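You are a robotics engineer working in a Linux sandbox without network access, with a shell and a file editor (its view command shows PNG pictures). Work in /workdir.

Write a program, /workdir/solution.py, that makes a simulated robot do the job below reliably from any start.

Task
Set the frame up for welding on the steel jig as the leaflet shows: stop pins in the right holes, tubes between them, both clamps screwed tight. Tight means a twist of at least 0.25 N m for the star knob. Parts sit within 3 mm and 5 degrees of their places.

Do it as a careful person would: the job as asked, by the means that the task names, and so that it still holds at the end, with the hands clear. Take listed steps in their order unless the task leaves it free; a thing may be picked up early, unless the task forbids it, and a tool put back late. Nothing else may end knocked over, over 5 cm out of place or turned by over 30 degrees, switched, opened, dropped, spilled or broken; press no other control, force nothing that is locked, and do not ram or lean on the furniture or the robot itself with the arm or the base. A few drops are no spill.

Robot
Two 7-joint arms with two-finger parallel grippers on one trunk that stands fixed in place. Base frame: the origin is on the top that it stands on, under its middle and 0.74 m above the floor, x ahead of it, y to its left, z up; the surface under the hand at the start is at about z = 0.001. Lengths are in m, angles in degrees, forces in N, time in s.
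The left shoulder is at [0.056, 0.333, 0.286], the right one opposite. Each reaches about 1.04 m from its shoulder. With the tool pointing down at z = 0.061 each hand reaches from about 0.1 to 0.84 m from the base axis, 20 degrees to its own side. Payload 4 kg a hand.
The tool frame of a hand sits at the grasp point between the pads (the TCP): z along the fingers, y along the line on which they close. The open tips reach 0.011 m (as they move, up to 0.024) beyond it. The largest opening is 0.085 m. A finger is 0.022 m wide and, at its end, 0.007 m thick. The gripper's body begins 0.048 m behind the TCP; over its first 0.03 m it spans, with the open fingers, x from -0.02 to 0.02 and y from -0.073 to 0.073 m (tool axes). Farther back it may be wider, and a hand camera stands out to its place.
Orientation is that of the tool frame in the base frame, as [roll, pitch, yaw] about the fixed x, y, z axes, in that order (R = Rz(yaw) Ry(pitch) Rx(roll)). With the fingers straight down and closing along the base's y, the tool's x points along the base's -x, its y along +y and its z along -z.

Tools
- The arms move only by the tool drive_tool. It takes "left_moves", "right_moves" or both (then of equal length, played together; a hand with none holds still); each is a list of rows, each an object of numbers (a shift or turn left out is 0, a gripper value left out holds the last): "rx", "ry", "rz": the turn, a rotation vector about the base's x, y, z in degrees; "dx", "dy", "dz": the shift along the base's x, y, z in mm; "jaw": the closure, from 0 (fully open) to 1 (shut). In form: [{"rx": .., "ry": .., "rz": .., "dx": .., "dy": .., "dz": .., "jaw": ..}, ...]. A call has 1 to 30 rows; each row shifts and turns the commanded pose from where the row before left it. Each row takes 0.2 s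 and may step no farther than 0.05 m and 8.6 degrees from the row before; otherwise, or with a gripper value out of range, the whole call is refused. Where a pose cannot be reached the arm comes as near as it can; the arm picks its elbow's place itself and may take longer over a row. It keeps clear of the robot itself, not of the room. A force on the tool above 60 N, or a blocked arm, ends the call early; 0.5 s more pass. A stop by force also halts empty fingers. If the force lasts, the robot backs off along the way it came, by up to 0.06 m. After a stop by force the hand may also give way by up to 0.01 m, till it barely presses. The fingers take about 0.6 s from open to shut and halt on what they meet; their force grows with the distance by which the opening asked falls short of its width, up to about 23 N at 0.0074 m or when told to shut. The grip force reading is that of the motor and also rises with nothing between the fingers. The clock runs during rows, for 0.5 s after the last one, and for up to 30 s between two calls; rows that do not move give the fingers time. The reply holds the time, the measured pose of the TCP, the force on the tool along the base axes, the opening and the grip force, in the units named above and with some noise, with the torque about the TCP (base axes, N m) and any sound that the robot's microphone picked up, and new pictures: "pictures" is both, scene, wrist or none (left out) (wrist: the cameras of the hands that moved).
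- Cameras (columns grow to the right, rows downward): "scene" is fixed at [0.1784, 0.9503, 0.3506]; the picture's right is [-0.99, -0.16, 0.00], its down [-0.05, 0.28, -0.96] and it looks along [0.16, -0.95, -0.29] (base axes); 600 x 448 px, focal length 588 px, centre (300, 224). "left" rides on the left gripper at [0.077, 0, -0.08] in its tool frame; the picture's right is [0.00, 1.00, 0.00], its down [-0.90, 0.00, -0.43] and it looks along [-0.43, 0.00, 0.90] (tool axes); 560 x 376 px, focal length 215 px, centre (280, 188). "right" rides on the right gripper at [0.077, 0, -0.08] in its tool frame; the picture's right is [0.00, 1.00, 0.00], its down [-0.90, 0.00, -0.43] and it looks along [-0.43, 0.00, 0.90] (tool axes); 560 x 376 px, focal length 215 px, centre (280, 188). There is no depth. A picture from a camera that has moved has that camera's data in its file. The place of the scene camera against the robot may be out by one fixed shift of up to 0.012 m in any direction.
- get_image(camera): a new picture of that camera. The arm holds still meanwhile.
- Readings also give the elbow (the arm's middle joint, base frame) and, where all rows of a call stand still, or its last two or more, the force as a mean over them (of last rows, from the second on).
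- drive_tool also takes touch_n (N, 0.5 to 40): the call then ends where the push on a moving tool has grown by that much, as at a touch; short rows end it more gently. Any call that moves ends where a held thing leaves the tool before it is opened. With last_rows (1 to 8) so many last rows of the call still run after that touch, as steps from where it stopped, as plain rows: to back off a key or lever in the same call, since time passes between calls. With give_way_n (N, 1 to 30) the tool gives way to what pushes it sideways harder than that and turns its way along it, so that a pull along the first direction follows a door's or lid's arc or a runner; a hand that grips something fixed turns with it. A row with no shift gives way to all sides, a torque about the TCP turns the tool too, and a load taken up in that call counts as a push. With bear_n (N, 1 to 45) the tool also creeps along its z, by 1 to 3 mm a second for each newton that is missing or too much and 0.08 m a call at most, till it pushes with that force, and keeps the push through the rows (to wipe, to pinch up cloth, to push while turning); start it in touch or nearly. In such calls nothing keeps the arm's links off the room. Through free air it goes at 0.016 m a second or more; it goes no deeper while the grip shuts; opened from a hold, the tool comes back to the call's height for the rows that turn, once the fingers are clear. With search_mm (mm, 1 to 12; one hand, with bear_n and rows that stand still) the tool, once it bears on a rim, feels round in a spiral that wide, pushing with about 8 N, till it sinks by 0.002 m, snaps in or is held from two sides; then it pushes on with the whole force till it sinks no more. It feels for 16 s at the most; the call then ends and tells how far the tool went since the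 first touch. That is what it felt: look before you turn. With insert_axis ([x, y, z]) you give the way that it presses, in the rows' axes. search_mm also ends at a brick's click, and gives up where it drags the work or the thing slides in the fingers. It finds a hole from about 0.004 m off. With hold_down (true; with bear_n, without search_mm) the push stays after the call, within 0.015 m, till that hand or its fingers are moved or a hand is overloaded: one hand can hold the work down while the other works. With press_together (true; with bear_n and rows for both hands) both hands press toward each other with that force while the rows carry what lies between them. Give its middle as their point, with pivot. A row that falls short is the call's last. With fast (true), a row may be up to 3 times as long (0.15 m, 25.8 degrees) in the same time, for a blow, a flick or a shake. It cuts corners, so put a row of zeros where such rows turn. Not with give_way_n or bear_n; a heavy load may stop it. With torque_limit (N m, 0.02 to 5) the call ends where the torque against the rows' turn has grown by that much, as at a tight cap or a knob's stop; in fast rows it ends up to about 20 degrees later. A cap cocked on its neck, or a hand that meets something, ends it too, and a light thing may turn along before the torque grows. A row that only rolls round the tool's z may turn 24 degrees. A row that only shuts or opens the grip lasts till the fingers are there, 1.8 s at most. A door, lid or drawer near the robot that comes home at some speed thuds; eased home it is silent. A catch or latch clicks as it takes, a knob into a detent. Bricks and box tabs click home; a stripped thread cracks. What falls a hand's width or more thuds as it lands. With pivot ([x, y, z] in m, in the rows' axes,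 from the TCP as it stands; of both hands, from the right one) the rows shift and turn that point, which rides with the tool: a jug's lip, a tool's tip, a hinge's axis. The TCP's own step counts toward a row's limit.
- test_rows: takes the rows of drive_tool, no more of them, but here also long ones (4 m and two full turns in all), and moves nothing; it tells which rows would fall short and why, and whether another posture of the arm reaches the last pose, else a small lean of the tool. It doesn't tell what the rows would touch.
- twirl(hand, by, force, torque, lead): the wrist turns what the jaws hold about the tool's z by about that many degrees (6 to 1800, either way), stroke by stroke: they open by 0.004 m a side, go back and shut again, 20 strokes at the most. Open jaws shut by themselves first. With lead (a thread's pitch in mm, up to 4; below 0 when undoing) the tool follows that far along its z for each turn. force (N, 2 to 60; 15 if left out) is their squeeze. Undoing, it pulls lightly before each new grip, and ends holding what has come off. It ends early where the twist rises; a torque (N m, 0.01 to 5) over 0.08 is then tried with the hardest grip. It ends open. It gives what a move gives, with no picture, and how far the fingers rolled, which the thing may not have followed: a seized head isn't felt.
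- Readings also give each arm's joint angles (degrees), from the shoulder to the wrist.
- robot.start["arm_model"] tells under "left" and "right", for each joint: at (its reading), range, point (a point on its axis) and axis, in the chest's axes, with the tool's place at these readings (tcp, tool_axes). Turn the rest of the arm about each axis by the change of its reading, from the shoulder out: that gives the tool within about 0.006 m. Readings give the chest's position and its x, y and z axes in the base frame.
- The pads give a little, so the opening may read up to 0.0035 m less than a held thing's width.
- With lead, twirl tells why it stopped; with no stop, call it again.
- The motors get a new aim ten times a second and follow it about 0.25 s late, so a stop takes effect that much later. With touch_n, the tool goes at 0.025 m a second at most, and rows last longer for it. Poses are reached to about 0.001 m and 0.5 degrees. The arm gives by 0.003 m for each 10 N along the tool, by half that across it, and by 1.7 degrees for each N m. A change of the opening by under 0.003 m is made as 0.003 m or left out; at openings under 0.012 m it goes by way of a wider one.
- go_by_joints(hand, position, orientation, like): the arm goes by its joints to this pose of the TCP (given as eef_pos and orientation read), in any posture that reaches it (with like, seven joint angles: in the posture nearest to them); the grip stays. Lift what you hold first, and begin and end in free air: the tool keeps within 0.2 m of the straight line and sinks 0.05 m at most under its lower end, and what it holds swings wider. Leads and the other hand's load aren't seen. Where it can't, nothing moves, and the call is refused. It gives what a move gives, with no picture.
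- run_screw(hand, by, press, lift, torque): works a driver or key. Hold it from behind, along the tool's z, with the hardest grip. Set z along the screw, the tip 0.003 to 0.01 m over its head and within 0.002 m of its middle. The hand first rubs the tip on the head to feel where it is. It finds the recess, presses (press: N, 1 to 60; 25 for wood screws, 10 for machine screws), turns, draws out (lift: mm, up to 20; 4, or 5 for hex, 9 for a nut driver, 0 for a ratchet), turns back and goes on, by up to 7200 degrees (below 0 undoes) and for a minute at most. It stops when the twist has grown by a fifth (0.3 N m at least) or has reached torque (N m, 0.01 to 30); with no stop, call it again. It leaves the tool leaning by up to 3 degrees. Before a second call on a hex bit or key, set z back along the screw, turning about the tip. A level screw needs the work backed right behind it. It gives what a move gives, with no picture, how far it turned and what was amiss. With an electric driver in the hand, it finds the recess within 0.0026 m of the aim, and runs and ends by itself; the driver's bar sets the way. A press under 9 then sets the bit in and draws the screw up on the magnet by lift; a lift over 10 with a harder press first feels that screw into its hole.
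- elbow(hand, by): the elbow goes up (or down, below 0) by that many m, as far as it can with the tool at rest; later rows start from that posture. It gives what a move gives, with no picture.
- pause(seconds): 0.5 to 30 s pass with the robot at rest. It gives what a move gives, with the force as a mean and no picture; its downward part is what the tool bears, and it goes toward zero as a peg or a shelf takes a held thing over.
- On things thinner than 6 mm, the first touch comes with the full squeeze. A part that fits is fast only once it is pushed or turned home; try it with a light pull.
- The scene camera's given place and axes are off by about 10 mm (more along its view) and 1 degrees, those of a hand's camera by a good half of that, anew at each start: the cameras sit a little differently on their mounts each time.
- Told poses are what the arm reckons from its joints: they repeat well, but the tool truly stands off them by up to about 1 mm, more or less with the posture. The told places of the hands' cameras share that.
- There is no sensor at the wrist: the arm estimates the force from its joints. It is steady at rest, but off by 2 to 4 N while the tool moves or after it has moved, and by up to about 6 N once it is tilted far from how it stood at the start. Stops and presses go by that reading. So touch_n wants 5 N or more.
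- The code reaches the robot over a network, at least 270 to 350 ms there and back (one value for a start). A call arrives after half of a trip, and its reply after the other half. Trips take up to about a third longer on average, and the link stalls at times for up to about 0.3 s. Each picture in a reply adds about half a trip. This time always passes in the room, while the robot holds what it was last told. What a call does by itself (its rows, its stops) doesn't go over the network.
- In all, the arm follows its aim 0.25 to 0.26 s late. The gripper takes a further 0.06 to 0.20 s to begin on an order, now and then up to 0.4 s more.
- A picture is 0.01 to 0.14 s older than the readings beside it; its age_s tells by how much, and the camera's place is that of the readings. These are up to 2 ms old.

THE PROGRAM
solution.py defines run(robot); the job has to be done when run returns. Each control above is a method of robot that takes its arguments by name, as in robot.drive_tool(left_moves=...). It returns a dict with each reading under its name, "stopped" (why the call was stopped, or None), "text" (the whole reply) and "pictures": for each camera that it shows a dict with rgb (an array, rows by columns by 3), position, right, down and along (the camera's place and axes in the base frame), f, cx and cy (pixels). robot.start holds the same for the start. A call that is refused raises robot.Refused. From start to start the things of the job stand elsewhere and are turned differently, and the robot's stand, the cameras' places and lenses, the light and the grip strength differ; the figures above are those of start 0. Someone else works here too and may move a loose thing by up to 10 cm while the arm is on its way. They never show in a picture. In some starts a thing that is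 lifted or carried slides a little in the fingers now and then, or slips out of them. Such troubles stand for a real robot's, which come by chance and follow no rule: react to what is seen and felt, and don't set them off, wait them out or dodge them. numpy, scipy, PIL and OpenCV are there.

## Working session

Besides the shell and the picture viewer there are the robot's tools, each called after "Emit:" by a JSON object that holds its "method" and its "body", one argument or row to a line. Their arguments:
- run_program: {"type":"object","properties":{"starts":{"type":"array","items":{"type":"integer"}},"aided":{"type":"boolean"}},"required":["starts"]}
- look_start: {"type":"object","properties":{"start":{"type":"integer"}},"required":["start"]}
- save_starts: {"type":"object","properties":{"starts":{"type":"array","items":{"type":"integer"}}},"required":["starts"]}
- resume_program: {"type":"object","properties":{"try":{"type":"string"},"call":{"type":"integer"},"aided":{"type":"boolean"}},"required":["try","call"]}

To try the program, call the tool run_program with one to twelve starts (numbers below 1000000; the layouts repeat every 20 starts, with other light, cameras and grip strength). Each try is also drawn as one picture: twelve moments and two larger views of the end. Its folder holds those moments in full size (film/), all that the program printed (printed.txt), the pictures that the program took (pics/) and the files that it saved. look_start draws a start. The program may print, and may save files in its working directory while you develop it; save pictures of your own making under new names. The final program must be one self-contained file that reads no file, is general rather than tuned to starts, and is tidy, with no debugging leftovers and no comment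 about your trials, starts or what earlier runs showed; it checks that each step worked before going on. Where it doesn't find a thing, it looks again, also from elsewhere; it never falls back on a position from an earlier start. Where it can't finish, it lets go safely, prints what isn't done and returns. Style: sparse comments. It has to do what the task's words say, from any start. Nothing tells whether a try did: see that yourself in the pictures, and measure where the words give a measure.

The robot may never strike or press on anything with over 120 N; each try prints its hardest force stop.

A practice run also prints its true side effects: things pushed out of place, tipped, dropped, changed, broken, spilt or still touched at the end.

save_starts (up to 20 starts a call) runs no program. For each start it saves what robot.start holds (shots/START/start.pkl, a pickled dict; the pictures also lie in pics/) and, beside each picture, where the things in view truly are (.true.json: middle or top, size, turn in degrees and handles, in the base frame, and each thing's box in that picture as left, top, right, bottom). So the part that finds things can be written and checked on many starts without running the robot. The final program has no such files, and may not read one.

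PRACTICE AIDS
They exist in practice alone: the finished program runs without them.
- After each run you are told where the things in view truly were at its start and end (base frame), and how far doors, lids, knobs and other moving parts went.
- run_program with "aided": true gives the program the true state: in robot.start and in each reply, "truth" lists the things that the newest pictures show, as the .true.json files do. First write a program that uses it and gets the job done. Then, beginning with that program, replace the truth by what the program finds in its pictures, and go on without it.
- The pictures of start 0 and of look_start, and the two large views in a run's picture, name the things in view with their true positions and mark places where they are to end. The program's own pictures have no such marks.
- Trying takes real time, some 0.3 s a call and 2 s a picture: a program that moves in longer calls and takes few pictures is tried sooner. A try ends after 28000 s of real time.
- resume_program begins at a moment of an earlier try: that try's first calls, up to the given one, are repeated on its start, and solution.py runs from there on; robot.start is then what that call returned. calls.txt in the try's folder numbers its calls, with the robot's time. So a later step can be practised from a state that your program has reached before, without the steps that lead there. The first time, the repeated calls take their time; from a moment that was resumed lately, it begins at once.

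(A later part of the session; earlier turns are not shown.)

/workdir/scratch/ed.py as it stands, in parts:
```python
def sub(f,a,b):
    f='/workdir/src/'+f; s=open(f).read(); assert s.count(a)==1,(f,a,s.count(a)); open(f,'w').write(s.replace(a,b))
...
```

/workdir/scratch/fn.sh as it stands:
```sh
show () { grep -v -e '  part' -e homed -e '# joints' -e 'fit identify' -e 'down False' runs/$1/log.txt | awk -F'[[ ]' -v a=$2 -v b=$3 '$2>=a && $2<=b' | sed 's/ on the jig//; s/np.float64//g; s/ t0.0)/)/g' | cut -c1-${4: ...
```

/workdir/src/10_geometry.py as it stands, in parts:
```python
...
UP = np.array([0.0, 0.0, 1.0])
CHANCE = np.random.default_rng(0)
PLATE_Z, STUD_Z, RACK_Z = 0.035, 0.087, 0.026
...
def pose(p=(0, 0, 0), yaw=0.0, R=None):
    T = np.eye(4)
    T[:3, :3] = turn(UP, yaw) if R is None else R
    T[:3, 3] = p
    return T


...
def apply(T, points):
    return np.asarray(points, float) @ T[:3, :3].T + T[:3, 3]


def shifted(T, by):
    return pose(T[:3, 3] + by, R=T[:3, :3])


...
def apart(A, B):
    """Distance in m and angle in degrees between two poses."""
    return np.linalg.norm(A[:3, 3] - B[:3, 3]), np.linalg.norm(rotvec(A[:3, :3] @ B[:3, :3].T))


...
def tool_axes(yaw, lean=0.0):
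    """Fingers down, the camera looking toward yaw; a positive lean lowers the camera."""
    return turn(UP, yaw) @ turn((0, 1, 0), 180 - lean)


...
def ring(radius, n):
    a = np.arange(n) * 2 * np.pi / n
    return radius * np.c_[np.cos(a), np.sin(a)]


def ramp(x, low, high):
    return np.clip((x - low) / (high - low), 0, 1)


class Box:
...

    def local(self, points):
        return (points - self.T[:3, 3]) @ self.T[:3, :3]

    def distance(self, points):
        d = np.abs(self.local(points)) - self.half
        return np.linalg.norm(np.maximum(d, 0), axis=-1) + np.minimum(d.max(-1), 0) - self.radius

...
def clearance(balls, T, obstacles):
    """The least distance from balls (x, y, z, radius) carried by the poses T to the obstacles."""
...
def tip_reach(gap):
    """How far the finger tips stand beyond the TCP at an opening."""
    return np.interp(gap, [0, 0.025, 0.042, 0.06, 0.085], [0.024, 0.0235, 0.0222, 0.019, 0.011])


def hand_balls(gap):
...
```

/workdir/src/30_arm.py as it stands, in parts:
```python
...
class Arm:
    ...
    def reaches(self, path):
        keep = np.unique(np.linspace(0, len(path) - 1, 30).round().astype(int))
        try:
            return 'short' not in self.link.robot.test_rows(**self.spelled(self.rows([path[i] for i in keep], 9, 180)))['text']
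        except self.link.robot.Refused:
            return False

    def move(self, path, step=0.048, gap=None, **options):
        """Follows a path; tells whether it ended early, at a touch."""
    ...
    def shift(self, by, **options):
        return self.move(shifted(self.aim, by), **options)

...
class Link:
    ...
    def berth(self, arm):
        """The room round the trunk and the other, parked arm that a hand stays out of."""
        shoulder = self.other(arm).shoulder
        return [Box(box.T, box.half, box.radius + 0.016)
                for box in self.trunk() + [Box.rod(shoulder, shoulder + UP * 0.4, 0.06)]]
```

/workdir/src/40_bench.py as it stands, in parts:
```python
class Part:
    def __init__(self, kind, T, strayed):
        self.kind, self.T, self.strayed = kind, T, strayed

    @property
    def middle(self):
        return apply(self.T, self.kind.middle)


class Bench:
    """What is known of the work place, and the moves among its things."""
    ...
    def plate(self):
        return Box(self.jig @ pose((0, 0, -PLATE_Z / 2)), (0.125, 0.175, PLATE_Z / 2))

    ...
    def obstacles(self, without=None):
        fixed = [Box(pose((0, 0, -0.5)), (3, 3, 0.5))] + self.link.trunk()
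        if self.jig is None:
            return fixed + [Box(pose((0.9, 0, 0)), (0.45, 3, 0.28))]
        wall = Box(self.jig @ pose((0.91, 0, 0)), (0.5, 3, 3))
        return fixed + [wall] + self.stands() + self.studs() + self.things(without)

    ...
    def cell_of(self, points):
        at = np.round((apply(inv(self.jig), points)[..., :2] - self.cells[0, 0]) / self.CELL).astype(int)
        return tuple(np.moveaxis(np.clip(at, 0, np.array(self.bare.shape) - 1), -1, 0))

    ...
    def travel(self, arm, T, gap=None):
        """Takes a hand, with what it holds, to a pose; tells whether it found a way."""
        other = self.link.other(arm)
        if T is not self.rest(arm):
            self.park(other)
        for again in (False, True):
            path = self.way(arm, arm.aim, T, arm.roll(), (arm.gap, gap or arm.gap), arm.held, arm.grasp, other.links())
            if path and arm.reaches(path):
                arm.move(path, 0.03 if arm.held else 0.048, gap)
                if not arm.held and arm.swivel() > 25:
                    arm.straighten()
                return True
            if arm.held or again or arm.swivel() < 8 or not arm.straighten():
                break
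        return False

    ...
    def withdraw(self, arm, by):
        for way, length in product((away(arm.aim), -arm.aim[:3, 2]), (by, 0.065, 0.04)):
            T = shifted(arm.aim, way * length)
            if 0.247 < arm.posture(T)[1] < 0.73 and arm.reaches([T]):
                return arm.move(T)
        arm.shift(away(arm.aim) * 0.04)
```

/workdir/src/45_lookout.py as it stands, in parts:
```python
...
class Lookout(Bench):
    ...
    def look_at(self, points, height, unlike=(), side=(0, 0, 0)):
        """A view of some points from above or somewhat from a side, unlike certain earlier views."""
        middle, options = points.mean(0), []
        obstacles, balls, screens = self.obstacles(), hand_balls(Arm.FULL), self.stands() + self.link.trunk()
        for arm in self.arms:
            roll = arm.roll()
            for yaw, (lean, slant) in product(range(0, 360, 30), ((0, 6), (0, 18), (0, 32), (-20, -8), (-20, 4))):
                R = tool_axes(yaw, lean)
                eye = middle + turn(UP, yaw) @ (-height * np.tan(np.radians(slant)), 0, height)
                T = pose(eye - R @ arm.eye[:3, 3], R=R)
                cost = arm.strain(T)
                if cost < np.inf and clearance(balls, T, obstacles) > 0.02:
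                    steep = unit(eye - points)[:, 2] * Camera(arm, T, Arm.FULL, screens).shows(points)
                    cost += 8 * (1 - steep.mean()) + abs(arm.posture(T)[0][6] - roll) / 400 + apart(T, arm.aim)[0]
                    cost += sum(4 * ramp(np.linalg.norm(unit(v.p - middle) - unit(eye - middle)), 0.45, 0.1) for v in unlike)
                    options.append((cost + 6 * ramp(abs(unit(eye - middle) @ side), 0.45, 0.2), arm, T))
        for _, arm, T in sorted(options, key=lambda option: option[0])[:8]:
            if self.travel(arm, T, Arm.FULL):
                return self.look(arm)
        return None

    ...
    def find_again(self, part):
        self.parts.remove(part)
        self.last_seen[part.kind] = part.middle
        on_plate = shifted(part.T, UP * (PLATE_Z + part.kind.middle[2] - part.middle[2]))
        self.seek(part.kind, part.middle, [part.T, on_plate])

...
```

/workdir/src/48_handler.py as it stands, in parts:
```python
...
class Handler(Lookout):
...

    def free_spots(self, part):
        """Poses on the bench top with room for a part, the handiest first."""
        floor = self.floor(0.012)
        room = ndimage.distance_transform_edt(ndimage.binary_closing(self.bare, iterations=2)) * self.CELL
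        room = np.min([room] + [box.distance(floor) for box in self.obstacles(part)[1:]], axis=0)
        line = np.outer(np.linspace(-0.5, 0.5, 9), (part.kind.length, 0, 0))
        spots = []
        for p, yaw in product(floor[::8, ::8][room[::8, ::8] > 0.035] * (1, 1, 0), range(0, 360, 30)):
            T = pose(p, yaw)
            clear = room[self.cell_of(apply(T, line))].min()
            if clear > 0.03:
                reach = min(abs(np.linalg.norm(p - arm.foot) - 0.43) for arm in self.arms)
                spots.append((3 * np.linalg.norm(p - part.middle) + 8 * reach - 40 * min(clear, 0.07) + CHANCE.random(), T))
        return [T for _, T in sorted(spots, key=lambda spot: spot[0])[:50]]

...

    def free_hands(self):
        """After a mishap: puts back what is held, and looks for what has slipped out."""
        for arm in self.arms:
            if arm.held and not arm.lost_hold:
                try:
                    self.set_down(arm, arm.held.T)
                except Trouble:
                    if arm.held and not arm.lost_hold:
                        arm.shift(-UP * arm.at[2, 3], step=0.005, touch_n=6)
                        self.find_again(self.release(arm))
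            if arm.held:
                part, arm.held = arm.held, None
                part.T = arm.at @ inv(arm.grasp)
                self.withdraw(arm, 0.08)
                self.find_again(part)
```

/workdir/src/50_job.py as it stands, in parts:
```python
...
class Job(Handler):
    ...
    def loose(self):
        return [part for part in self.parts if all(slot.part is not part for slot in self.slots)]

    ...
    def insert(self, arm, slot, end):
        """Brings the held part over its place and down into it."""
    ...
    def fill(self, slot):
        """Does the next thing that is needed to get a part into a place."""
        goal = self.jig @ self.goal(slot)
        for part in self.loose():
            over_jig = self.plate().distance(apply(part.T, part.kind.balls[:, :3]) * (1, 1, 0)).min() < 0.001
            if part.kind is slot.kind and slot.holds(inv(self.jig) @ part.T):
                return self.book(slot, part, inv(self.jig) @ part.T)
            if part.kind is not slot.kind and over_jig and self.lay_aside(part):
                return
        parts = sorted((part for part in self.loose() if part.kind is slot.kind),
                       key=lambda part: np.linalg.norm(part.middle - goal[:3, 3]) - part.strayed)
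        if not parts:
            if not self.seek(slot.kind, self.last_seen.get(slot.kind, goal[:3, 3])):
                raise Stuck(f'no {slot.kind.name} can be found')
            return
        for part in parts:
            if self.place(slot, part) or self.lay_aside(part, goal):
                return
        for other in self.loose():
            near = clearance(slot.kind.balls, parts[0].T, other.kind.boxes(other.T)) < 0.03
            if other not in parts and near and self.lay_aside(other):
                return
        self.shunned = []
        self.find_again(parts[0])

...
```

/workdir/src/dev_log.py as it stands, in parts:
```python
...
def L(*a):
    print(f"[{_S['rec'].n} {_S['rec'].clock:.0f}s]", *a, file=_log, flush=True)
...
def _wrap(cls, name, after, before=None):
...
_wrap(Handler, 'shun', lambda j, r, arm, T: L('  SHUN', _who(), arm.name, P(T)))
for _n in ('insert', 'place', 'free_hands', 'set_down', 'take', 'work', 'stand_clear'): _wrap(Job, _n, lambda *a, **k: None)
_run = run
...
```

View /workdir/runs/016_start17/film.png

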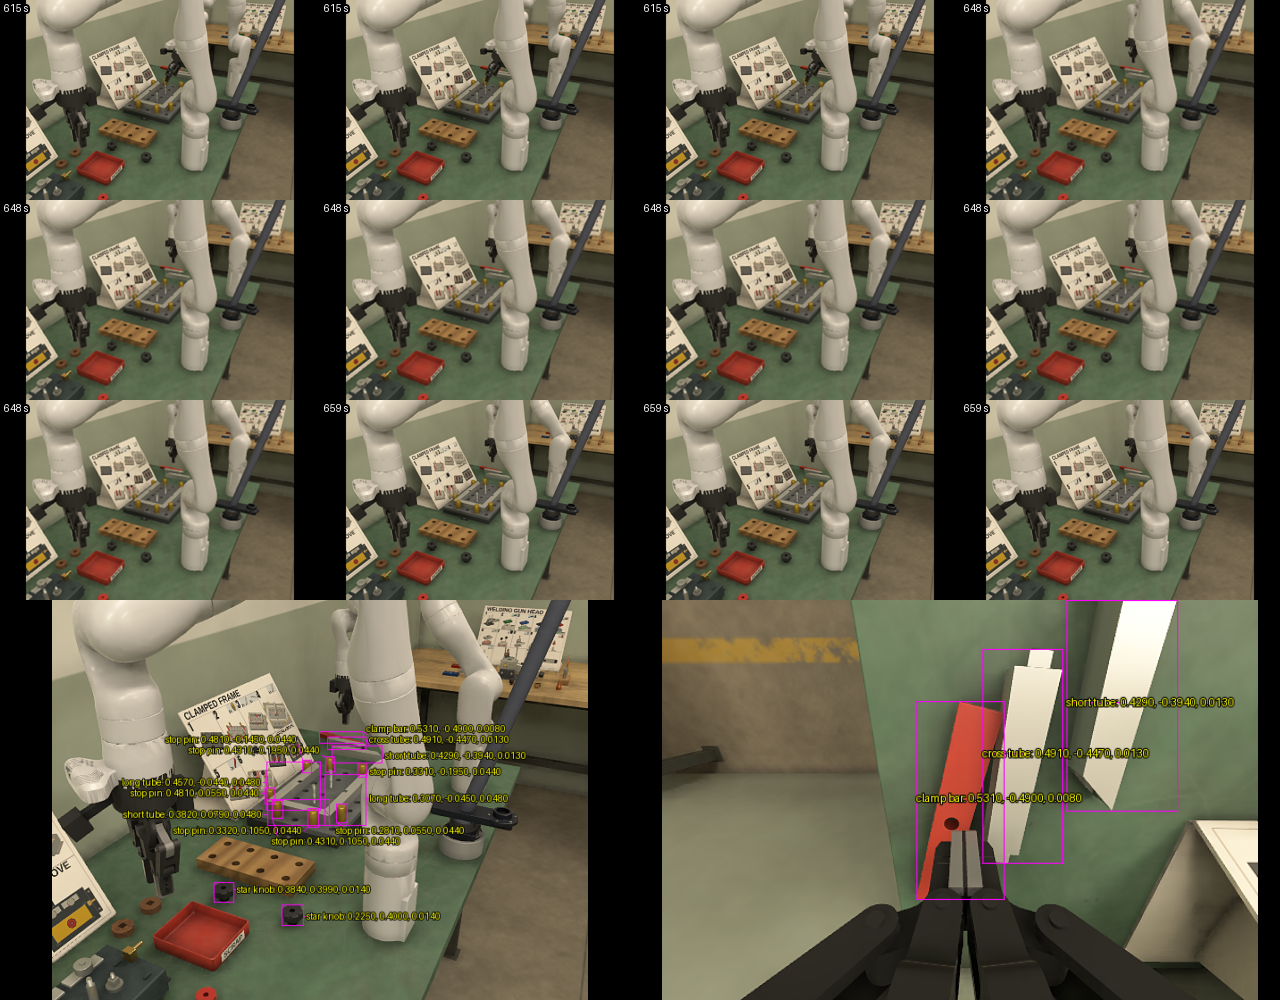

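```bash
cd /workdir && cat scratch/ed.py && python3 - <<'EOF'
import sys; sys.path.insert(0,'scratch')
from ed import *
sub('src/10_geometry.py','''    def local(self, points):
''','''    @property
    def top(self):
        return self.T[2, 3] + np.abs(self.T[2, :3]) @ self.half + self.radius

    def local(self, points):
''')
sub('src/48_handler.py','''    def free_spots(self, part):''','''    def out_of_the_way(self, p):
        return min(abs(np.linalg.norm((p - arm.foot)[:2]) - 0.43) for arm in self.arms)

    def free_spots(self, part):''')
sub('src/48_handler.py','''                reach = min(abs(np.linalg.norm(p - arm.foot) - 0.43) for arm in self.arms)
                spots.append((3 * np.linalg.norm(p - part.middle) + 8 * reach - 40 * min(clear, 0.07) + CHANCE.random(), T))
''','''                cost = 3 * np.linalg.norm(p - part.middle) + 8 * self.out_of_the_way(p) - 40 * min(clear, 0.07)
                spots.append((cost + CHANCE.random(), T))
''')
sub('src/48_handler.py','''    def free_hands(self):''','''    def ways_out(self, part):
        """Level shifts that give a part more room, the best first."""
        rim = apply(part.T, part.kind.balls[:, :3])
        low = rim[:, 2].min()
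        walls = [box for box in self.obstacles(part) if box.top > low + 0.006]

        def room(by):
            return np.min([box.distance(rim + by) for box in walls], axis=0)

        def unsafe(by):
            if low > RACK_Z + 0.004:
                return float(self.plate().distance((part.middle + by) * (1, 1, 0) + UP * PLATE_Z / 2) > -0.015)
            return 1 - self.bare[self.cell_of(rim + by)].mean()

        def cost(by):
            cramped = ramp(room(by), 0.025, 0)
            return (4 * cramped.mean() + cramped.max() + 5 * unsafe(by) + 4 * np.linalg.norm(by)
                    + 8 * self.out_of_the_way(part.middle + by))

        here = np.zeros(3)
        shifts = [np.r_[by, 0] for length in (0.025, 0.045, 0.07, 0.1) for by in ring(length, 24)]
        return sorted((by for by in shifts if cost(by) < cost(here) and unsafe(by) < unsafe(here) + 0.05
                       and min(room(s * by).min() for s in np.linspace(0.1, 1, 10)) > min(room(here).min(), 0.002) - 0.002),
                      key=cost)

    def drag_clear(self, part):
        """Draws a hemmed-in part out under the shut finger tips; tells whether there was a way to."""
        rim, balls = apply(part.T, part.kind.balls[:, :3]), hand_balls(0)
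        for by in self.ways_out(part)[:12]:
            options = []
            for arm, along, yaw, lean in product(self.arms, (0, 0.25, -0.25), range(0, 360, 30), (0, 25, -25)):
                spot = part.middle + part.T[:3, 0] * along * part.kind.length * part.kind.slender
                spot[2] = rim[np.linalg.norm((rim - spot)[:, :2], axis=1) < 0.032, 2].max()
                T = pose(spot, R=tool_axes(yaw, lean)) @ pose((0, 0, -tip_reach(0)))
                path = [shifted(T, step) for step in (UP * 0.06, 0, by / 2, by)]
                cost = sum(map(arm.strain, path)) + 8 * abs(along) + abs(lean) / 10 + apart(T, arm.aim)[1] / 300
                if cost < np.inf and clearance(balls, path, self.obstacles(part) + self.link.berth(arm)) > 0.003:
                    options.append((cost, arm, path))
            for _, arm, path in sorted(options, key=lambda option: option[0])[:3]:
                if self.travel(arm, path[0], 0) and arm.reaches(path):
                    arm.shift(-UP * 0.04)
                    if arm.shift(-UP * 0.03, step=0.005, touch_n=6):
                        arm.move(arm.aim, bear_n=8)
                        arm.shift(by, step=0.005, bear_n=8)
                        part.T = shifted(part.T, by)
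                    self.withdraw(arm, 0.07)
                    self.find_again(part)
                    return True
        return False

    def free_hands(self):''')
sub('src/50_job.py','''        for other in self.loose():
            near =''','''        if any(map(self.drag_clear, parts)):
            return
        for other in self.loose():
            near =''')
sub('src/40_bench.py','(arm.gap, gap or arm.gap)','(arm.gap, arm.gap if gap is None else gap)')
sub('src/45_lookout.py','''                if cost < np.inf and clearance(balls, T, obstacles) > 0.02:
                    steep''','''                if cost < np.inf and clearance(balls, T, obstacles + self.link.berth(arm)) > 0.02:
                    steep''')
sub('src/dev_log.py',"""for _n in ('insert',""","""_wrap(Handler, 'ways_out', lambda j, r, part: L('  ways out', part.kind.name, len(r), r[:2]))
_wrap(Handler, 'drag_clear', lambda j, r, part: L('DRAG', part.kind.name, r))
for _n in ('insert',""")
EOF
python3 scratch/mkres.py 014_start17 341
```

```text
def sub(f,a,b):
    f='/workdir/src/'+f; s=open(f).read(); assert s.count(a)==1,(f,a,s.count(a)); open(f,'w').write(s.replace(a,b))
def swap(f,a,b,new):
    """replace from marker a up to (not including) marker b; b None = end of file"""
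    f='/workdir/src/'+f; s=open(f).read(); assert s.count(a)==1,(f,a,s.count(a)); i=s.index(a); j=len(s) if b is None else s.index(b,i+1); open(f,'w').write(s[:i]+new+s[j:])
1828 solution.pyTraceback (most recent call last):
  File "<stdin>", line 3, in <module>
  File "/workdir/scratch/ed.py", line 2, in sub
    f='/workdir/src/'+f; s=open(f).read(); assert s.count(a)==1,(f,a,s.count(a)); open(f,'w').write(s.replace(a,b))
                           ~~~~^^^
FileNotFoundError: [Errno 2] No such file or directory: '/workdir/src/src/10_geometry.py'
```

Emit:
{"method": "resume_program", "body": {
  "try": "014_start17",
  "call": 341,
  "aided": true
}}

```text
start 17: the program ran to its end; ended at 1392 s after 155 calls; force stops 0; side effects: none; picture: runs/017_start17/film.png
truly, at the start (base frame, m): stop pin middle [0.288, 0.314, 0.035], turned -90.0 degrees; stop pin middle [0.35, 0.314, 0.035], turned -90.0 degrees; stop pin middle [0.412, 0.314, 0.035], turned -90.0 degrees; stop pin middle [0.474, 0.314, 0.035], turned -90.0 degrees; stop pin middle [0.288, 0.256, 0.035], turned -90.0 degrees; stop pin middle [0.35, 0.256, 0.035], turned -90.0 degrees; stop pin middle [0.412, 0.256, 0.035], turned -90.0 degrees; stop pin middle [0.474, 0.256, 0.035], turned -90.0 degrees; long tube middle [0.416, 0.2, 0.013], turned 179.0 degrees; short tube middle [0.452, -0.348, 0.013], turned -4.0 degrees; long tube middle [0.359, -0.28, 0.013], turned -5.0 degrees; short tube middle [0.425, -0.407, 0.013], turned -178.0 degrees; cross tube middle [0.451, -0.451, 0.013], turned -90.0 degrees; clamp bar middle [0.144, -0.13, 0.008], turned -133.0 degrees; clamp bar middle [0.53, -0.504, 0.008], turned 172.0 degrees; star knob middle [0.225, 0.4,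 0.014], turned -164.0 degrees
truly, at the end (base frame, m): stop pin middle [0.281, 0.055, 0.044], turned -92.0 degrees; stop pin middle [0.332, 0.105, 0.044], turned -124.0 degrees; stop pin middle [0.431, 0.105, 0.044], turned -123.0 degrees; stop pin middle [0.481, 0.055, 0.044], turned -125.0 degrees; stop pin middle [0.281, -0.145, 0.044], turned -131.0 degrees; stop pin middle [0.331, -0.195, 0.044], turned -140.0 degrees; stop pin middle [0.431, -0.195, 0.044], turned -138.0 degrees; stop pin middle [0.481, -0.145, 0.044], turned -122.0 degrees; long tube middle [0.457, -0.044, 0.048], turned 90.0 degrees; short tube middle [0.382, 0.079, 0.048], turned 180.0 degrees; long tube middle [0.307, -0.045, 0.048], turned -90.0 degrees; short tube middle [0.429, -0.421, 0.013], turned -178.0 degrees; cross tube middle [0.451, -0.452, 0.013], turned -89.0 degrees; clamp bar middle [0.144, -0.13, 0.008], turned -133.0 degrees; clamp bar middle [0.53, -0.504, 0.008], turned 172.0 degrees; star knob middle [0.225, 0.4, 0.014], turned -164.0 degrees
Stopped too many tries at the short tube at x = 0 mm, y = -124 mm on the jig
['short tube at x = 0 mm, y = -124 mm on the jig', 'cross tube at x = 0 mm, y = 0 mm on the jig', 'clamp bar at x = 0 mm, y = 50 mm on the jig', 'clamp bar at x = 0 mm, y = -50 mm on the jig', 'star knob at x = 0 mm, y = 50 mm on the jig', 'star knob at x = 0 mm, y = -50 mm on the jig']
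clock 1392.2 calls 155 None
```

```bash
cd /workdir && python3 - <<'EOF'
import sys; sys.path.insert(0,'scratch')
from ed import *
sub('10_geometry.py','''    def local(self, points):
''','''    @property
    def top(self):
        return self.T[2, 3] + np.abs(self.T[2, :3]) @ self.half + self.radius

    def local(self, points):
''')
sub('48_handler.py','''    def free_spots(self, part):''','''    def out_of_the_way(self, p):
        return min(abs(np.linalg.norm((p - arm.foot)[:2]) - 0.43) for arm in self.arms)

    def free_spots(self, part):''')
sub('48_handler.py','''                reach = min(abs(np.linalg.norm(p - arm.foot) - 0.43) for arm in self.arms)
                spots.append((3 * np.linalg.norm(p - part.middle) + 8 * reach - 40 * min(clear, 0.07) + CHANCE.random(), T))
''','''                cost = 3 * np.linalg.norm(p - part.middle) + 8 * self.out_of_the_way(p) - 40 * min(clear, 0.07)
                spots.append((cost + CHANCE.random(), T))
''')
sub('48_handler.py','''    def free_hands(self):''','''    def ways_out(self, part):
        """Level shifts that give a part more room, the best first."""
        rim = apply(part.T, part.kind.balls[:, :3])
        low = rim[:, 2].min()
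        walls = [box for box in self.obstacles(part) if box.top > low + 0.006]

        def room(by):
            return np.min([box.distance(rim + by) for box in walls], axis=0)

        def unsafe(by):
            if low > RACK_Z + 0.004:
                return float(self.plate().distance((part.middle + by) * (1, 1, 0) + UP * PLATE_Z / 2) > -0.015)
            return 1 - self.bare[self.cell_of(rim + by)].mean()

        def cost(by):
            cramped = ramp(room(by), 0.025, 0)
            return (4 * cramped.mean() + cramped.max() + 5 * unsafe(by) + 4 * np.linalg.norm(by)
                    + 8 * self.out_of_the_way(part.middle + by))

        here = np.zeros(3)
        shifts = [np.r_[by, 0] for length in (0.025, 0.045, 0.07, 0.1) for by in ring(length, 24)]
        return sorted((by for by in shifts if cost(by) < cost(here) and unsafe(by) < unsafe(here) + 0.05
                       and min(room(s * by).min() for s in np.linspace(0.1, 1, 10)) > min(room(here).min(), 0.002) - 0.002),
                      key=cost)

    def drag_clear(self, part):
        """Draws a hemmed-in part out under the shut finger tips; tells whether there was a way to."""
        rim, balls = apply(part.T, part.kind.balls[:, :3]), hand_balls(0)
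        for by in self.ways_out(part)[:12]:
            options = []
            for arm, along, yaw, lean in product(self.arms, (0, 0.25, -0.25), range(0, 360, 30), (0, 25, -25)):
                spot = part.middle + part.T[:3, 0] * along * part.kind.length * part.kind.slender
                spot[2] = rim[np.linalg.norm((rim - spot)[:, :2], axis=1) < 0.032, 2].max()
                T = pose(spot, R=tool_axes(yaw, lean)) @ pose((0, 0, -tip_reach(0)))
                path = [shifted(T, step) for step in (UP * 0.06, 0, by / 2, by)]
                cost = sum(map(arm.strain, path)) + 8 * abs(along) + abs(lean) / 10 + apart(T, arm.aim)[1] / 300
                if cost < np.inf and clearance(balls, path, self.obstacles(part) + self.link.berth(arm)) > 0.003:
                    options.append((cost, arm, path))
            for _, arm, path in sorted(options, key=lambda option: option[0])[:3]:
                if self.travel(arm, path[0], 0) and arm.reaches(path):
                    arm.shift(-UP * 0.04)
                    if arm.shift(-UP * 0.03, step=0.005, touch_n=6):
                        arm.move(arm.aim, bear_n=8)
                        arm.shift(by, step=0.005, bear_n=8)
                        part.T = shifted(part.T, by)
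                    self.withdraw(arm, 0.07)
                    self.find_again(part)
                    return True
        return False

    def free_hands(self):''')
sub('50_job.py','''        for other in self.loose():
            near =''','''        if any(map(self.drag_clear, parts)):
            return
        for other in self.loose():
            near =''')
sub('40_bench.py','(arm.gap, gap or arm.gap)','(arm.gap, arm.gap if gap is None else gap)')
sub('45_lookout.py','''                if cost < np.inf and clearance(balls, T, obstacles) > 0.02:
                    steep''','''                if cost < np.inf and clearance(balls, T, obstacles + self.link.berth(arm)) > 0.02:
                    steep''')
sub('dev_log.py',"""for _n in ('insert',""","""_wrap(Handler, 'ways_out', lambda j, r, part: L('  ways out', part.kind.name, len(r), r[:2]))
_wrap(Handler, 'drag_clear', lambda j, r, part: L('DRAG', part.kind.name, r))
for _n in ('insert',""")
EOF
python3 scratch/mkres.py 014_start17 341; grep -c drag_clear solution.py
```

```text
1889 solution.py
3
```

Emit:
{"method": "resume_program", "body": {
  "try": "014_start17",
  "call": 341,
  "aided": true
}}

```text
start 17: the program ran to its end; ended at 7258 s after 797 calls; force stops 0; side effects: none; picture: runs/018_start17/film.png
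truly, at the start (base frame, m): stop pin middle [0.288, 0.314, 0.035], turned -90.0 degrees; stop pin middle [0.35, 0.314, 0.035], turned -90.0 degrees; stop pin middle [0.412, 0.314, 0.035], turned -90.0 degrees; stop pin middle [0.474, 0.314, 0.035], turned -90.0 degrees; stop pin middle [0.288, 0.256, 0.035], turned -90.0 degrees; stop pin middle [0.35, 0.256, 0.035], turned -90.0 degrees; stop pin middle [0.412, 0.256, 0.035], turned -90.0 degrees; stop pin middle [0.474, 0.256, 0.035], turned -90.0 degrees; long tube middle [0.416, 0.2, 0.013], turned 179.0 degrees; short tube middle [0.452, -0.348, 0.013], turned -4.0 degrees; long tube middle [0.359, -0.28, 0.013], turned -5.0 degrees; short tube middle [0.425, -0.407, 0.013], turned -178.0 degrees; cross tube middle [0.451, -0.451, 0.013], turned -90.0 degrees; clamp bar middle [0.144, -0.13, 0.008], turned -133.0 degrees; clamp bar middle [0.53, -0.504, 0.008], turned 172.0 degrees; star knob middle [0.225, 0.4, 0.014], turned -164.0 degrees
truly, at the end (base frame, m): stop pin middle [0.281, 0.055, 0.044], turned -92.0 degrees; stop pin middle [0.332, 0.105, 0.044], turned -124.0 degrees; stop pin middle [0.431, 0.105, 0.044], turned -123.0 degrees; stop pin middle [0.481, 0.055, 0.044], turned -125.0 degrees; stop pin middle [0.281, -0.145, 0.044], turned -131.0 degrees; stop pin middle [0.331, -0.195, 0.044], turned -140.0 degrees; stop pin middle [0.431, -0.195, 0.044], turned -138.0 degrees; stop pin middle [0.482, -0.145, 0.044], turned -122.0 degrees; long tube middle [0.457, -0.044, 0.048], turned 90.0 degrees; short tube middle [0.382, 0.079, 0.048], turned 180.0 degrees; long tube middle [0.307, -0.044, 0.047], turned -90.0 degrees; short tube middle [0.382, -0.168, 0.048], turned 0.0 degrees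; cross tube middle [0.382, -0.044, 0.048], turned -90.0 degrees; clamp bar middle [0.381, 0.005, 0.067], turned 180.0 degrees; clamp bar middle [0.382, -0.094, 0.067], turned -180.0 degrees; star knob middle [0.381, -0.095, 0.088], turned 54.0 degrees
[]
clock 7257.7 calls 797 ['26:the short tube slipped out', '104:the cross tube slipped out']
```

```bash
cd /workdir && . scratch/fn.sh; show 018_start17 0 130 210 | grep -v -e 'in hand' -e 'fit in_hand' | head -90; grep -n -e '== ' runs/018_start17/log.txt | cut -c1-110 | head -60
```

```text
[0 0s] == short tube at x = 0 mm, y = -124 mm try 1 cpu 1
[0 0s] plan short tube (429.0 -420.7 25.0 y1.9 t180.0) None
[0 0s] DETOUR short tube (429.0 -420.7 25.0 y1.9 t180.0) None
[0 0s]   ways out short tube 44 [array([0.0606, 0.035 , 0.    ]), array([0.039 , 0.0225, 0.    ])]
[13 647s]   view seek right [ 0.5   -0.404  0.297] [  9  16   1 111  25  48 -84]
[13 647s]   sightings 11 [('(489.1 -386.9 27.1 y2.3 t179.0)', (1.0)), ('(490.2 -374.7 11.0 y-178.0 t87.5)', (0.88))]
[16 656s]   view seek right [ 0.489 -0.545  0.266] [-16  25   5  95  -2  60 -69]
[16 656s]   sightings 6 [('(488.6 -387.5 1.6 y-178.1 t1.1)', (0.99)), ('(484.5 -369.0 5.6 y173.9 t92.8)', (0.88))]
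[16 656s]    fit levelled short tube (488.8 -387.0 25.0 y2.2 t180.0) sh1.00 m0.99 ag0.99 ti0.90 err[-0.2  0.  -0.5] yaw-178.0 tilt0
[16 656s] SEEK short tube [ 0.49  -0.386  0.013] ('(488.8 -387.0 25.0 y2.2 t180.0)', 'err[-0.2  0.  -0.5] yaw-178.0 tilt0')
[16 656s] DRAG short tube True
[16 656s] == short tube at x = 0 mm, y = -124 mm try 2 cpu 25
[16 656s] plan short tube (488.8 -387.0 25.0 y2.2 t180.0) ('right', 'pick', '(488.8 -387.0 26.5 y2.2 t180.0)', 'drop', '(380.9 -168.0 61.5 y180.0 t180.0)', 'gap', (0.037), 'cost', (3.3), 'G', array([-0.   ,  0.
[19 671s]   view pick right [ 0.558 -0.383  0.18 ] [-21  32 -19 105  14  45  -3]
[19 671s]    fit spot short tube (489.1 -386.7 25.0 y2.2 t180.0) sh1.00 m1.00 ag1.00 ti0.95 err[ 0.1  0.3 -0.5] yaw-178.0 tilt0
[24 678s] pick True gap 0.0248 [0.8, 0.4, 1.7]
[26 681s]   # drive_tool ['heard: thud', 'stopped in row 8 (right hand): the held thing left the tool; the commanded pose is now the measured one']
[26 681s] TROUBLE in travel : the short tube slipped out
[32 690s]   view seek right [ 0.453 -0.393  0.297] [-32  17  -1 110 -24  56 105]
[32 690s]   sightings 8 [('(480.6 -372.0 2.5 y-165.0 t0.6)', (1.0)), ('(478.0 -368.5 15.3 y-163.9 t17.2)', (0.94))]
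[35 699s]   view seek right [ 0.522 -0.301  0.267] [  7  23  16 100  -7  58  71]
[35 699s]   sightings 4 [('(480.6 -371.6 1.6 y-165.0 t0.7)', (0.98)), ('(486.0 -385.4 13.3 y15.2 t98.4)', (0.88))]
[35 699s]    fit levelled short tube (480.8 -372.1 0.0 y-164.8) sh1.00 m1.00 ag0.99 ti0.98 err[-0.2 -0.1 -0.5] yaw-165.0 tilt0
[35 699s] SEEK short tube [ 0.474 -0.356  0.107] ('(480.8 -372.1 0.0 y-164.8)', 'err[-0.2 -0.1 -0.5] yaw-165.0 tilt0')
[38 713s]   view inspect right [0.381 0.013 0.271] [ 26  20  -6 112 -24  40  75]
[38 713s] INSPECT [('long ', '(0.8 -2.1 0.0 y-0.0)'), ('long ', '(-0.5 -1.0 0.0 y0.0)'), ('short', '(-0.6 -1.0 -0.0 y-0.1)')]
[38 713s] == short tube at x = 0 mm, y = -124 mm try 3 cpu 44
[38 713s] plan short tube (480.8 -372.1 0.0 y-164.8) ('right', 'pick', '(480.8 -372.1 26.5 y15.2 t180.0)', 'drop', '(381.4 -167.7 61.5 y180.0 t180.0)', 'gap', (0.037), 'cost', (3.4), 'G', array([-0.   ,  0.   ,
[41 720s]   view pick right [ 0.547 -0.352  0.18 ] [ 12  31  25 108 -18  45  38]
[41 720s]    fit spot short tube (481.0 -371.9 0.0 y-164.8) sh1.00 m1.00 ag1.00 ti0.96 err[ 0.   0.1 -0.5] yaw-165.0 tilt0
[46 727s] pick True gap 0.0248 [0.0, 1.8, 0.4]
[59 748s]   down True [-0.1  1.9 -0.2] [-0.1, 0.9, 2.4]
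[63 752s]    fit measure long tube (456.1 -43.1 35.0 y90.0) sh1.00 m0.81 ag0.76 ti0.86 err[-0.9  0.9 -0.5] yaw90.0 tilt0
[63 752s]    fit measure short tube (382.1 79.3 35.0 y-178.5) sh0.50 m0.83 ag0.83 ti0.75 err[ 0.1  0.3 -0.5] yaw180.0 tilt0
[63 752s]    fit measure short tube (382.4 79.0 35.0 y-178.1) sh0.50 m0.82 ag0.82 ti0.75 err[ 0.4  0.  -0.5] yaw180.0 tilt0
[66 758s]   view inspect right [0.396 0.056 0.234] [ 22  36 -16  93 -13  51  93]
[66 758s] INSPECT [('short', '(0.8 0.9 -0.0 y0.4)'), ('long ', '(1.1 -1.9 0.0 y-0.1)'), ('long ', '(-0.4 -1.0 -0.0 y0.1)'), ('short', '(-0.3 -1.1 0.0 y-0.2)')]
[66 758s] == cross tube at x = 0 mm, y = 0 mm try 1 cpu 47
[66 758s] plan cross tube (451.4 -450.7 0.0 y0.2) ('right', 'pick', '(451.4 -450.7 26.5 y0.2 t180.0)', 'drop', '(381.3 -44.1 61.5 y0.3 t180.0)', 'gap', (0.037), 'cost', (2.2), 'G', array([-0.   ,  0.   ,  0.027
[70 768s]   view pick right [ 0.522 -0.45   0.18 ] [-18  28   0 110   0  42  18]
[70 768s]    fit spot cross tube (451.4 -451.7 0.0 y0.8) sh1.00 m1.00 ag1.00 ti0.98 err[ 0.4  0.3 -0.5] yaw-89.0 tilt0
[75 775s]   SHUN pick right (451.4 -451.7 26.5 y0.8 t180.0)
[75 775s] pick False gap 0.0373 [1.2, 1.2, 2.9]
[75 775s] plan cross tube (451.4 -451.7 0.0 y0.8) ('right', 'pick', '(451.4 -451.7 26.5 y-179.2 t180.0)', 'drop', '(381.3 -44.1 61.5 y0.3 t180.0)', 'gap', (0.037), 'cost', (6.6), 'G', array([-0.   ,  0.   ,  0.
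[79 787s]   view pick right [ 0.382 -0.455  0.18 ] [ -16   29    3  110   -2   42 -160]
[79 787s]    fit spot cross tube (451.4 -451.6 0.0 y0.8) sh1.00 m1.00 ag1.00 ti0.98 err[ 0.4  0.4 -0.5] yaw-89.0 tilt0
[84 794s]   SHUN pick right (451.4 -451.6 26.5 y-179.2 t180.0)
[84 794s] pick False gap 0.0373 [0.4, -0.9, 0.8]
[84 794s] plan cross tube (451.4 -451.6 0.0 y0.8) ('right', 'pick', '(460.4 -451.5 28.1 y0.8 t150.0)', 'drop', '(390.3 -44.0 63.1 y0.3 t150.0)', 'gap', (0.037), 'cost', (10.6), 'G', array([-0.009,  0.   ,  0.02
[88 806s]   view pick right [ 0.555 -0.448  0.137] [-12  48   0  78   6  84  11]
[88 806s]    fit spot cross tube (451.4 -451.4 0.0 y0.7) sh1.00 m1.00 ag1.00 ti0.95 err[ 0.4  0.6 -0.5] yaw-89.0 tilt0
[93 813s]   SHUN pick right (460.4 -451.3 28.1 y0.7 t150.0)
[93 813s] pick False gap 0.0373 [0.8, -1.7, 1.8]
[93 813s] plan cross tube (451.4 -451.4 0.0 y0.7) ('right', 'pick', '(442.4 -451.5 28.1 y0.7 t150.0)', 'drop', '(390.3 -44.0 63.1 y-179.7 t150.0)', 'gap', (0.037), 'cost', (15.0), 'G', array([0.009, 0.   , 0.02
[97 825s]   view pick right [ 0.469 -0.449  0.208] [ -23   21    7  139 -113   18  140]
[97 825s]    fit spot cross tube (451.5 -451.7 0.0 y0.7) sh1.00 m1.00 ag1.00 ti0.98 err[ 0.5  0.3 -0.5] yaw-89.0 tilt0
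[102 832s] pick True gap 0.0248 [-0.6, 1.6, 7.6]
[104 835s]   # drive_tool ['stopped in row 5 (right hand): the held thing left the tool; the commanded pose is now the measured one']
[104 835s] TROUBLE in travel : the cross tube slipped out
[109 841s]   view seek right [ 0.43  -0.479  0.297] [-28  21  21 104 -29  65 122]
[109 841s]   sightings 8 [('(452.6 -444.2 1.8 y5.1 t2.5)', (1.0)), ('(450.7 -447.4 11.0 y-173.9 t10.4)', (0.97))]
[112 849s]   view seek right [ 0.492 -0.376  0.256] [  2  22  24 104 -11  56  86]
[112 849s]   sightings 5 [('(453.4 -444.8 1.4 y5.1 t0.7)', (0.99)), ('(455.0 -459.1 13.7 y-174.4 t97.1)', (0.89))]
[112 849s]    fit levelled cross tube (453.2 -445.0 0.0 y-175.0) sh1.00 m0.99 ag0.99 ti0.99 err[ 0.2  0.  -0.5] yaw-85.0 tilt0
[112 849s] SEEK cross tube [ 0.45  -0.444  0.112] ('(453.2 -445.0 0.0 y-175.0)', 'err[ 0.2  0.  -0.5] yaw-85.0 tilt0')
[115 861s]   view inspect right [ 0.382 -0.027  0.27 ] [ 26  18   0 115 -28  42  85]
[115 861s] INSPECT [('long ', '(1.0 -2.2 -0.0 y0.1)'), ('long ', '(-0.7 -1.1 -0.0 y-0.0)'), ('short', '(-0.1 -1.4 -0.0 y-0.2)'), ('short', '(0.9 0.7 -0.0 y0.5)')]
[115 861s] == cross tube at x = 0 mm, y = 0 mm try 2 cpu 67
[115 861s] plan cross tube (453.2 -445.0 0.0 y-175.0) ('right', 'pick', '(499.7 -440.9 37.6 y5.0 t165.0)', 'drop', '(428.1 -43.9 72.6 y0.1 t165.0)', 'gap', (0.037), 'cost', (14.5), 'G', array([-0.047,  0.   ,  
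[119 872s]   view pick right [ 0.585 -0.432  0.17 ] [-11  41   0  85   4  69  15]
[119 872s]    fit spot cross tube (452.4 -445.1 0.0 y-175.0) sh1.00 m0.99 ag0.91 ti0.94 err[-0.6 -0.1 -0.5] yaw-85.0 tilt0
[124 879s] pick True gap 0.0252 [0.5, 0.5, 2.6]
1:[0 0s] == short tube at x = 0 mm, y = -124 mm on the jig try 1 cpu 1
25:[16 656s] == short tube at x = 0 mm, y = -124 mm on the jig try 2 cpu 25
59:[38 713s] == short tube at x = 0 mm, y = -124 mm on the jig try 3 cpu 44
77:[66 758s] == cross tube at x = 0 mm, y = 0 mm on the jig try 1 cpu 47
128:[115 861s] == cross tube at x = 0 mm, y = 0 mm on the jig try 2 cpu 67
141:[137 899s] == clamp bar at x = 0 mm, y = 50 mm on the jig try 1 cpu 70
155:[161 943s] == clamp bar at x = 0 mm, y = -50 mm on the jig try 1 cpu 72
167:[184 984s] == star knob at x = 0 mm, y = 50 mm on the jig try 1 cpu 75
307:[444 3474s] == star knob at x = 0 mm, y = -50 mm on the jig try 1 cpu 83
```

```bash
cd /workdir && . scratch/fn.sh; show 018_start17 70 102 210 | grep -e 'in hand' -e 'fit in_hand' | head -20; show 018_start17 184 300 230 | head -70
```

```text
[102 832s]    fit in_hand cross tube (451.8 -453.6 0.4 y-179.5 t0.2) sh0.67 m0.93 ag0.91 ti0.88 err[ 0.8  0.4 -0.1] yaw-90.0 tilt0
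[102 832s]   in hand True (-8.7 0.0 31.6 y180.0 t150.0) jig (0.0 0.0 0.0 y-0.0)
[184 984s] INSPECT [('clamp', '(0.2 0.7 -0.0 y-179.7)'), ('clamp', '(-0.3 -0.2 0.0 y179.8)')]
[184 984s] == star knob at x = 0 mm, y = 50 mm try 1 cpu 75
[184 984s] plan star knob (383.9 398.7 -0.0 y4.9) ('left', 'pick', '(383.9 398.7 32.3 y64.9 t180.0)', 'drop', '(380.8 5.2 117.0 y-0.0 t180.0)', 'gap', (0.0525), 'cost', (0.4), 'G', array([-0.   ,  0.   ,  0.032]))
[189 995s]   view pick left [0.415 0.467 0.192] [-26  22 -18 123  12  37 -65]
[189 995s]    fit spot star knob (384.0 399.0 -0.0 y7.3) sh1.00 m0.95 ag0.95 ti0.51 no truth
[193 1002s] pick True gap 0.0403 [-0.1, -0.3, 0.7]
[196 1008s]    fit in_hand star knob (380.9 4.9 102.6 y179.5 t0.7) sh1.00 m0.81 ag0.62 ti0.88 no truth
[196 1008s]   in hand True (-0.3 0.0 33.7 y-179.4 t179.4) jig (0.0 0.0 0.0 y0.0)
[208 1022s]    fit measure clamp bar (381.4 -94.0 60.0 y-179.7) sh1.00 m0.90 ag0.78 ti0.95 err[-0.6  0.  -0.5] yaw-180.0 tilt0
[208 1022s] INSPECT [('star ', '(0.1 -0.8 0.0 y117.5)'), ('clamp', '(0.6 0.8 -0.0 y-179.6)')]
[217 1104s]   # twirl ['fingers rolled: 820.0', 'strokes: 6']
[218 1164s]   # twirl ['fingers rolled: 720.0', 'strokes: 5']
[219 1230s]   # twirl ['fingers rolled: 578.0', 'strokes: 6', 'stopped: the twist at the wrist rose to the torque asked for']
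[220 1266s]   # twirl ['fingers rolled: 181.0', 'strokes: 5', 'stopped: the twist at the wrist rose to the torque asked for']
[221 1322s]   # twirl ['fingers rolled: 362.0', 'strokes: 7', 'stopped: the twist at the wrist rose to the torque asked for']
[222 1394s]   # twirl ['fingers rolled: 406.0', 'strokes: 9']
[225 1397s]   view tighten right [ 0.423 -0.048  0.262] [ 62  28  22  93 -11  61 -90]
[225 1397s] TIGHT star knob at x = 0 mm, y = 50 mm False (0.0 49.8 40.0 y20.6)
[236 1464s]   # twirl ['fingers rolled: 322.0', 'strokes: 5', 'stopped: the twist at the wrist rose to the torque asked for']
[237 1508s]   # twirl ['fingers rolled: 123.0', 'strokes: 6', 'stopped: the twist at the wrist rose to the torque asked for']
[238 1559s]   # twirl ['fingers rolled: 380.0', 'strokes: 5', 'stopped: the grip shut on nothing']
[239 1562s]   # twirl ['fingers rolled: 0.0', 'strokes: 0', 'stopped: the jaws are shut, and hold nothing']
[240 1564s]   # twirl ['fingers rolled: 0.0', 'strokes: 0', 'stopped: the jaws are shut, and hold nothing']
[241 1566s]   # twirl ['fingers rolled: 0.0', 'strokes: 0', 'stopped: the jaws are shut, and hold nothing']
[244 1569s]   view tighten left [ 0.395 -0.067  0.281] [ 27  28 -26  93  13  62  22]
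[244 1569s] TIGHT star knob at x = 0 mm, y = 50 mm False (0.1 49.8 40.0 y18.3)
[255 1616s]   # twirl ['fingers rolled: 57.0', 'strokes: 4', 'stopped: the twist at the wrist rose to the torque asked for']
[256 1680s]   # twirl ['fingers rolled: 348.0', 'strokes: 8']
[257 1752s]   # twirl ['fingers rolled: 770.0', 'strokes: 5']
[258 1793s]   # twirl ['fingers rolled: 192.0', 'strokes: 3', 'stopped: the grip shut on nothing']
[259 1795s]   # twirl ['fingers rolled: 0.0', 'strokes: 0', 'stopped: the jaws are shut, and hold nothing']
[260 1798s]   # twirl ['fingers rolled: 0.0', 'strokes: 0', 'stopped: the jaws are shut, and hold nothing']
[263 1800s]   view tighten right [0.451 0.002 0.275] [ 56  27  14  92  -7  63 -46]
[263 1800s] TIGHT star knob at x = 0 mm, y = 50 mm False (0.2 50.1 40.0 y14.1)
[273 1835s]   # twirl ['fingers rolled: 1.0', 'strokes: 2', 'stopped: the twist at the wrist rose to the torque asked for']
[274 1896s]   # twirl ['fingers rolled: 553.0', 'strokes: 7']
[275 1928s]   # twirl ['fingers rolled: 111.0', 'strokes: 3', 'stopped: the grip shut on nothing']
[276 1930s]   # twirl ['fingers rolled: 0.0', 'strokes: 0', 'stopped: the jaws are shut, and hold nothing']
[277 1932s]   # twirl ['fingers rolled: 0.0', 'strokes: 0', 'stopped: the jaws are shut, and hold nothing']
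[278 1934s]   # twirl ['fingers rolled: 0.0', 'strokes: 0', 'stopped: the jaws are shut, and hold nothing']
[281 1937s]   view tighten left [ 0.39  -0.068  0.28 ] [ 26  29 -30  92  16  63  24]
[281 1937s] TIGHT star knob at x = 0 mm, y = 50 mm False (-0.0 49.6 40.0 y13.8)
[292 2048s]   # twirl ['fingers rolled: 347.0', 'strokes: 11']
[293 2112s]   # twirl ['fingers rolled: 430.0', 'strokes: 7']
[294 2155s]   # twirl ['fingers rolled: 254.0', 'strokes: 4', 'stopped: the twist at the wrist rose to the torque asked for']
[295 2171s]   # twirl ['fingers rolled: 1.0', 'strokes: 1', 'stopped: the grip shut on nothing']
[296 2173s]   # twirl ['fingers rolled: 0.0', 'strokes: 0', 'stopped: the jaws are shut, and hold nothing']
[297 2176s]   # twirl ['fingers rolled: 0.0', 'strokes: 0', 'stopped: the jaws are shut, and hold nothing']
[300 2178s]   view tighten right [ 0.393 -0.064  0.274] [  70   28   35   94  -18   63 -108]
[300 2178s] TIGHT star knob at x = 0 mm, y = 50 mm False (0.0 49.8 40.0 y10.8)
```

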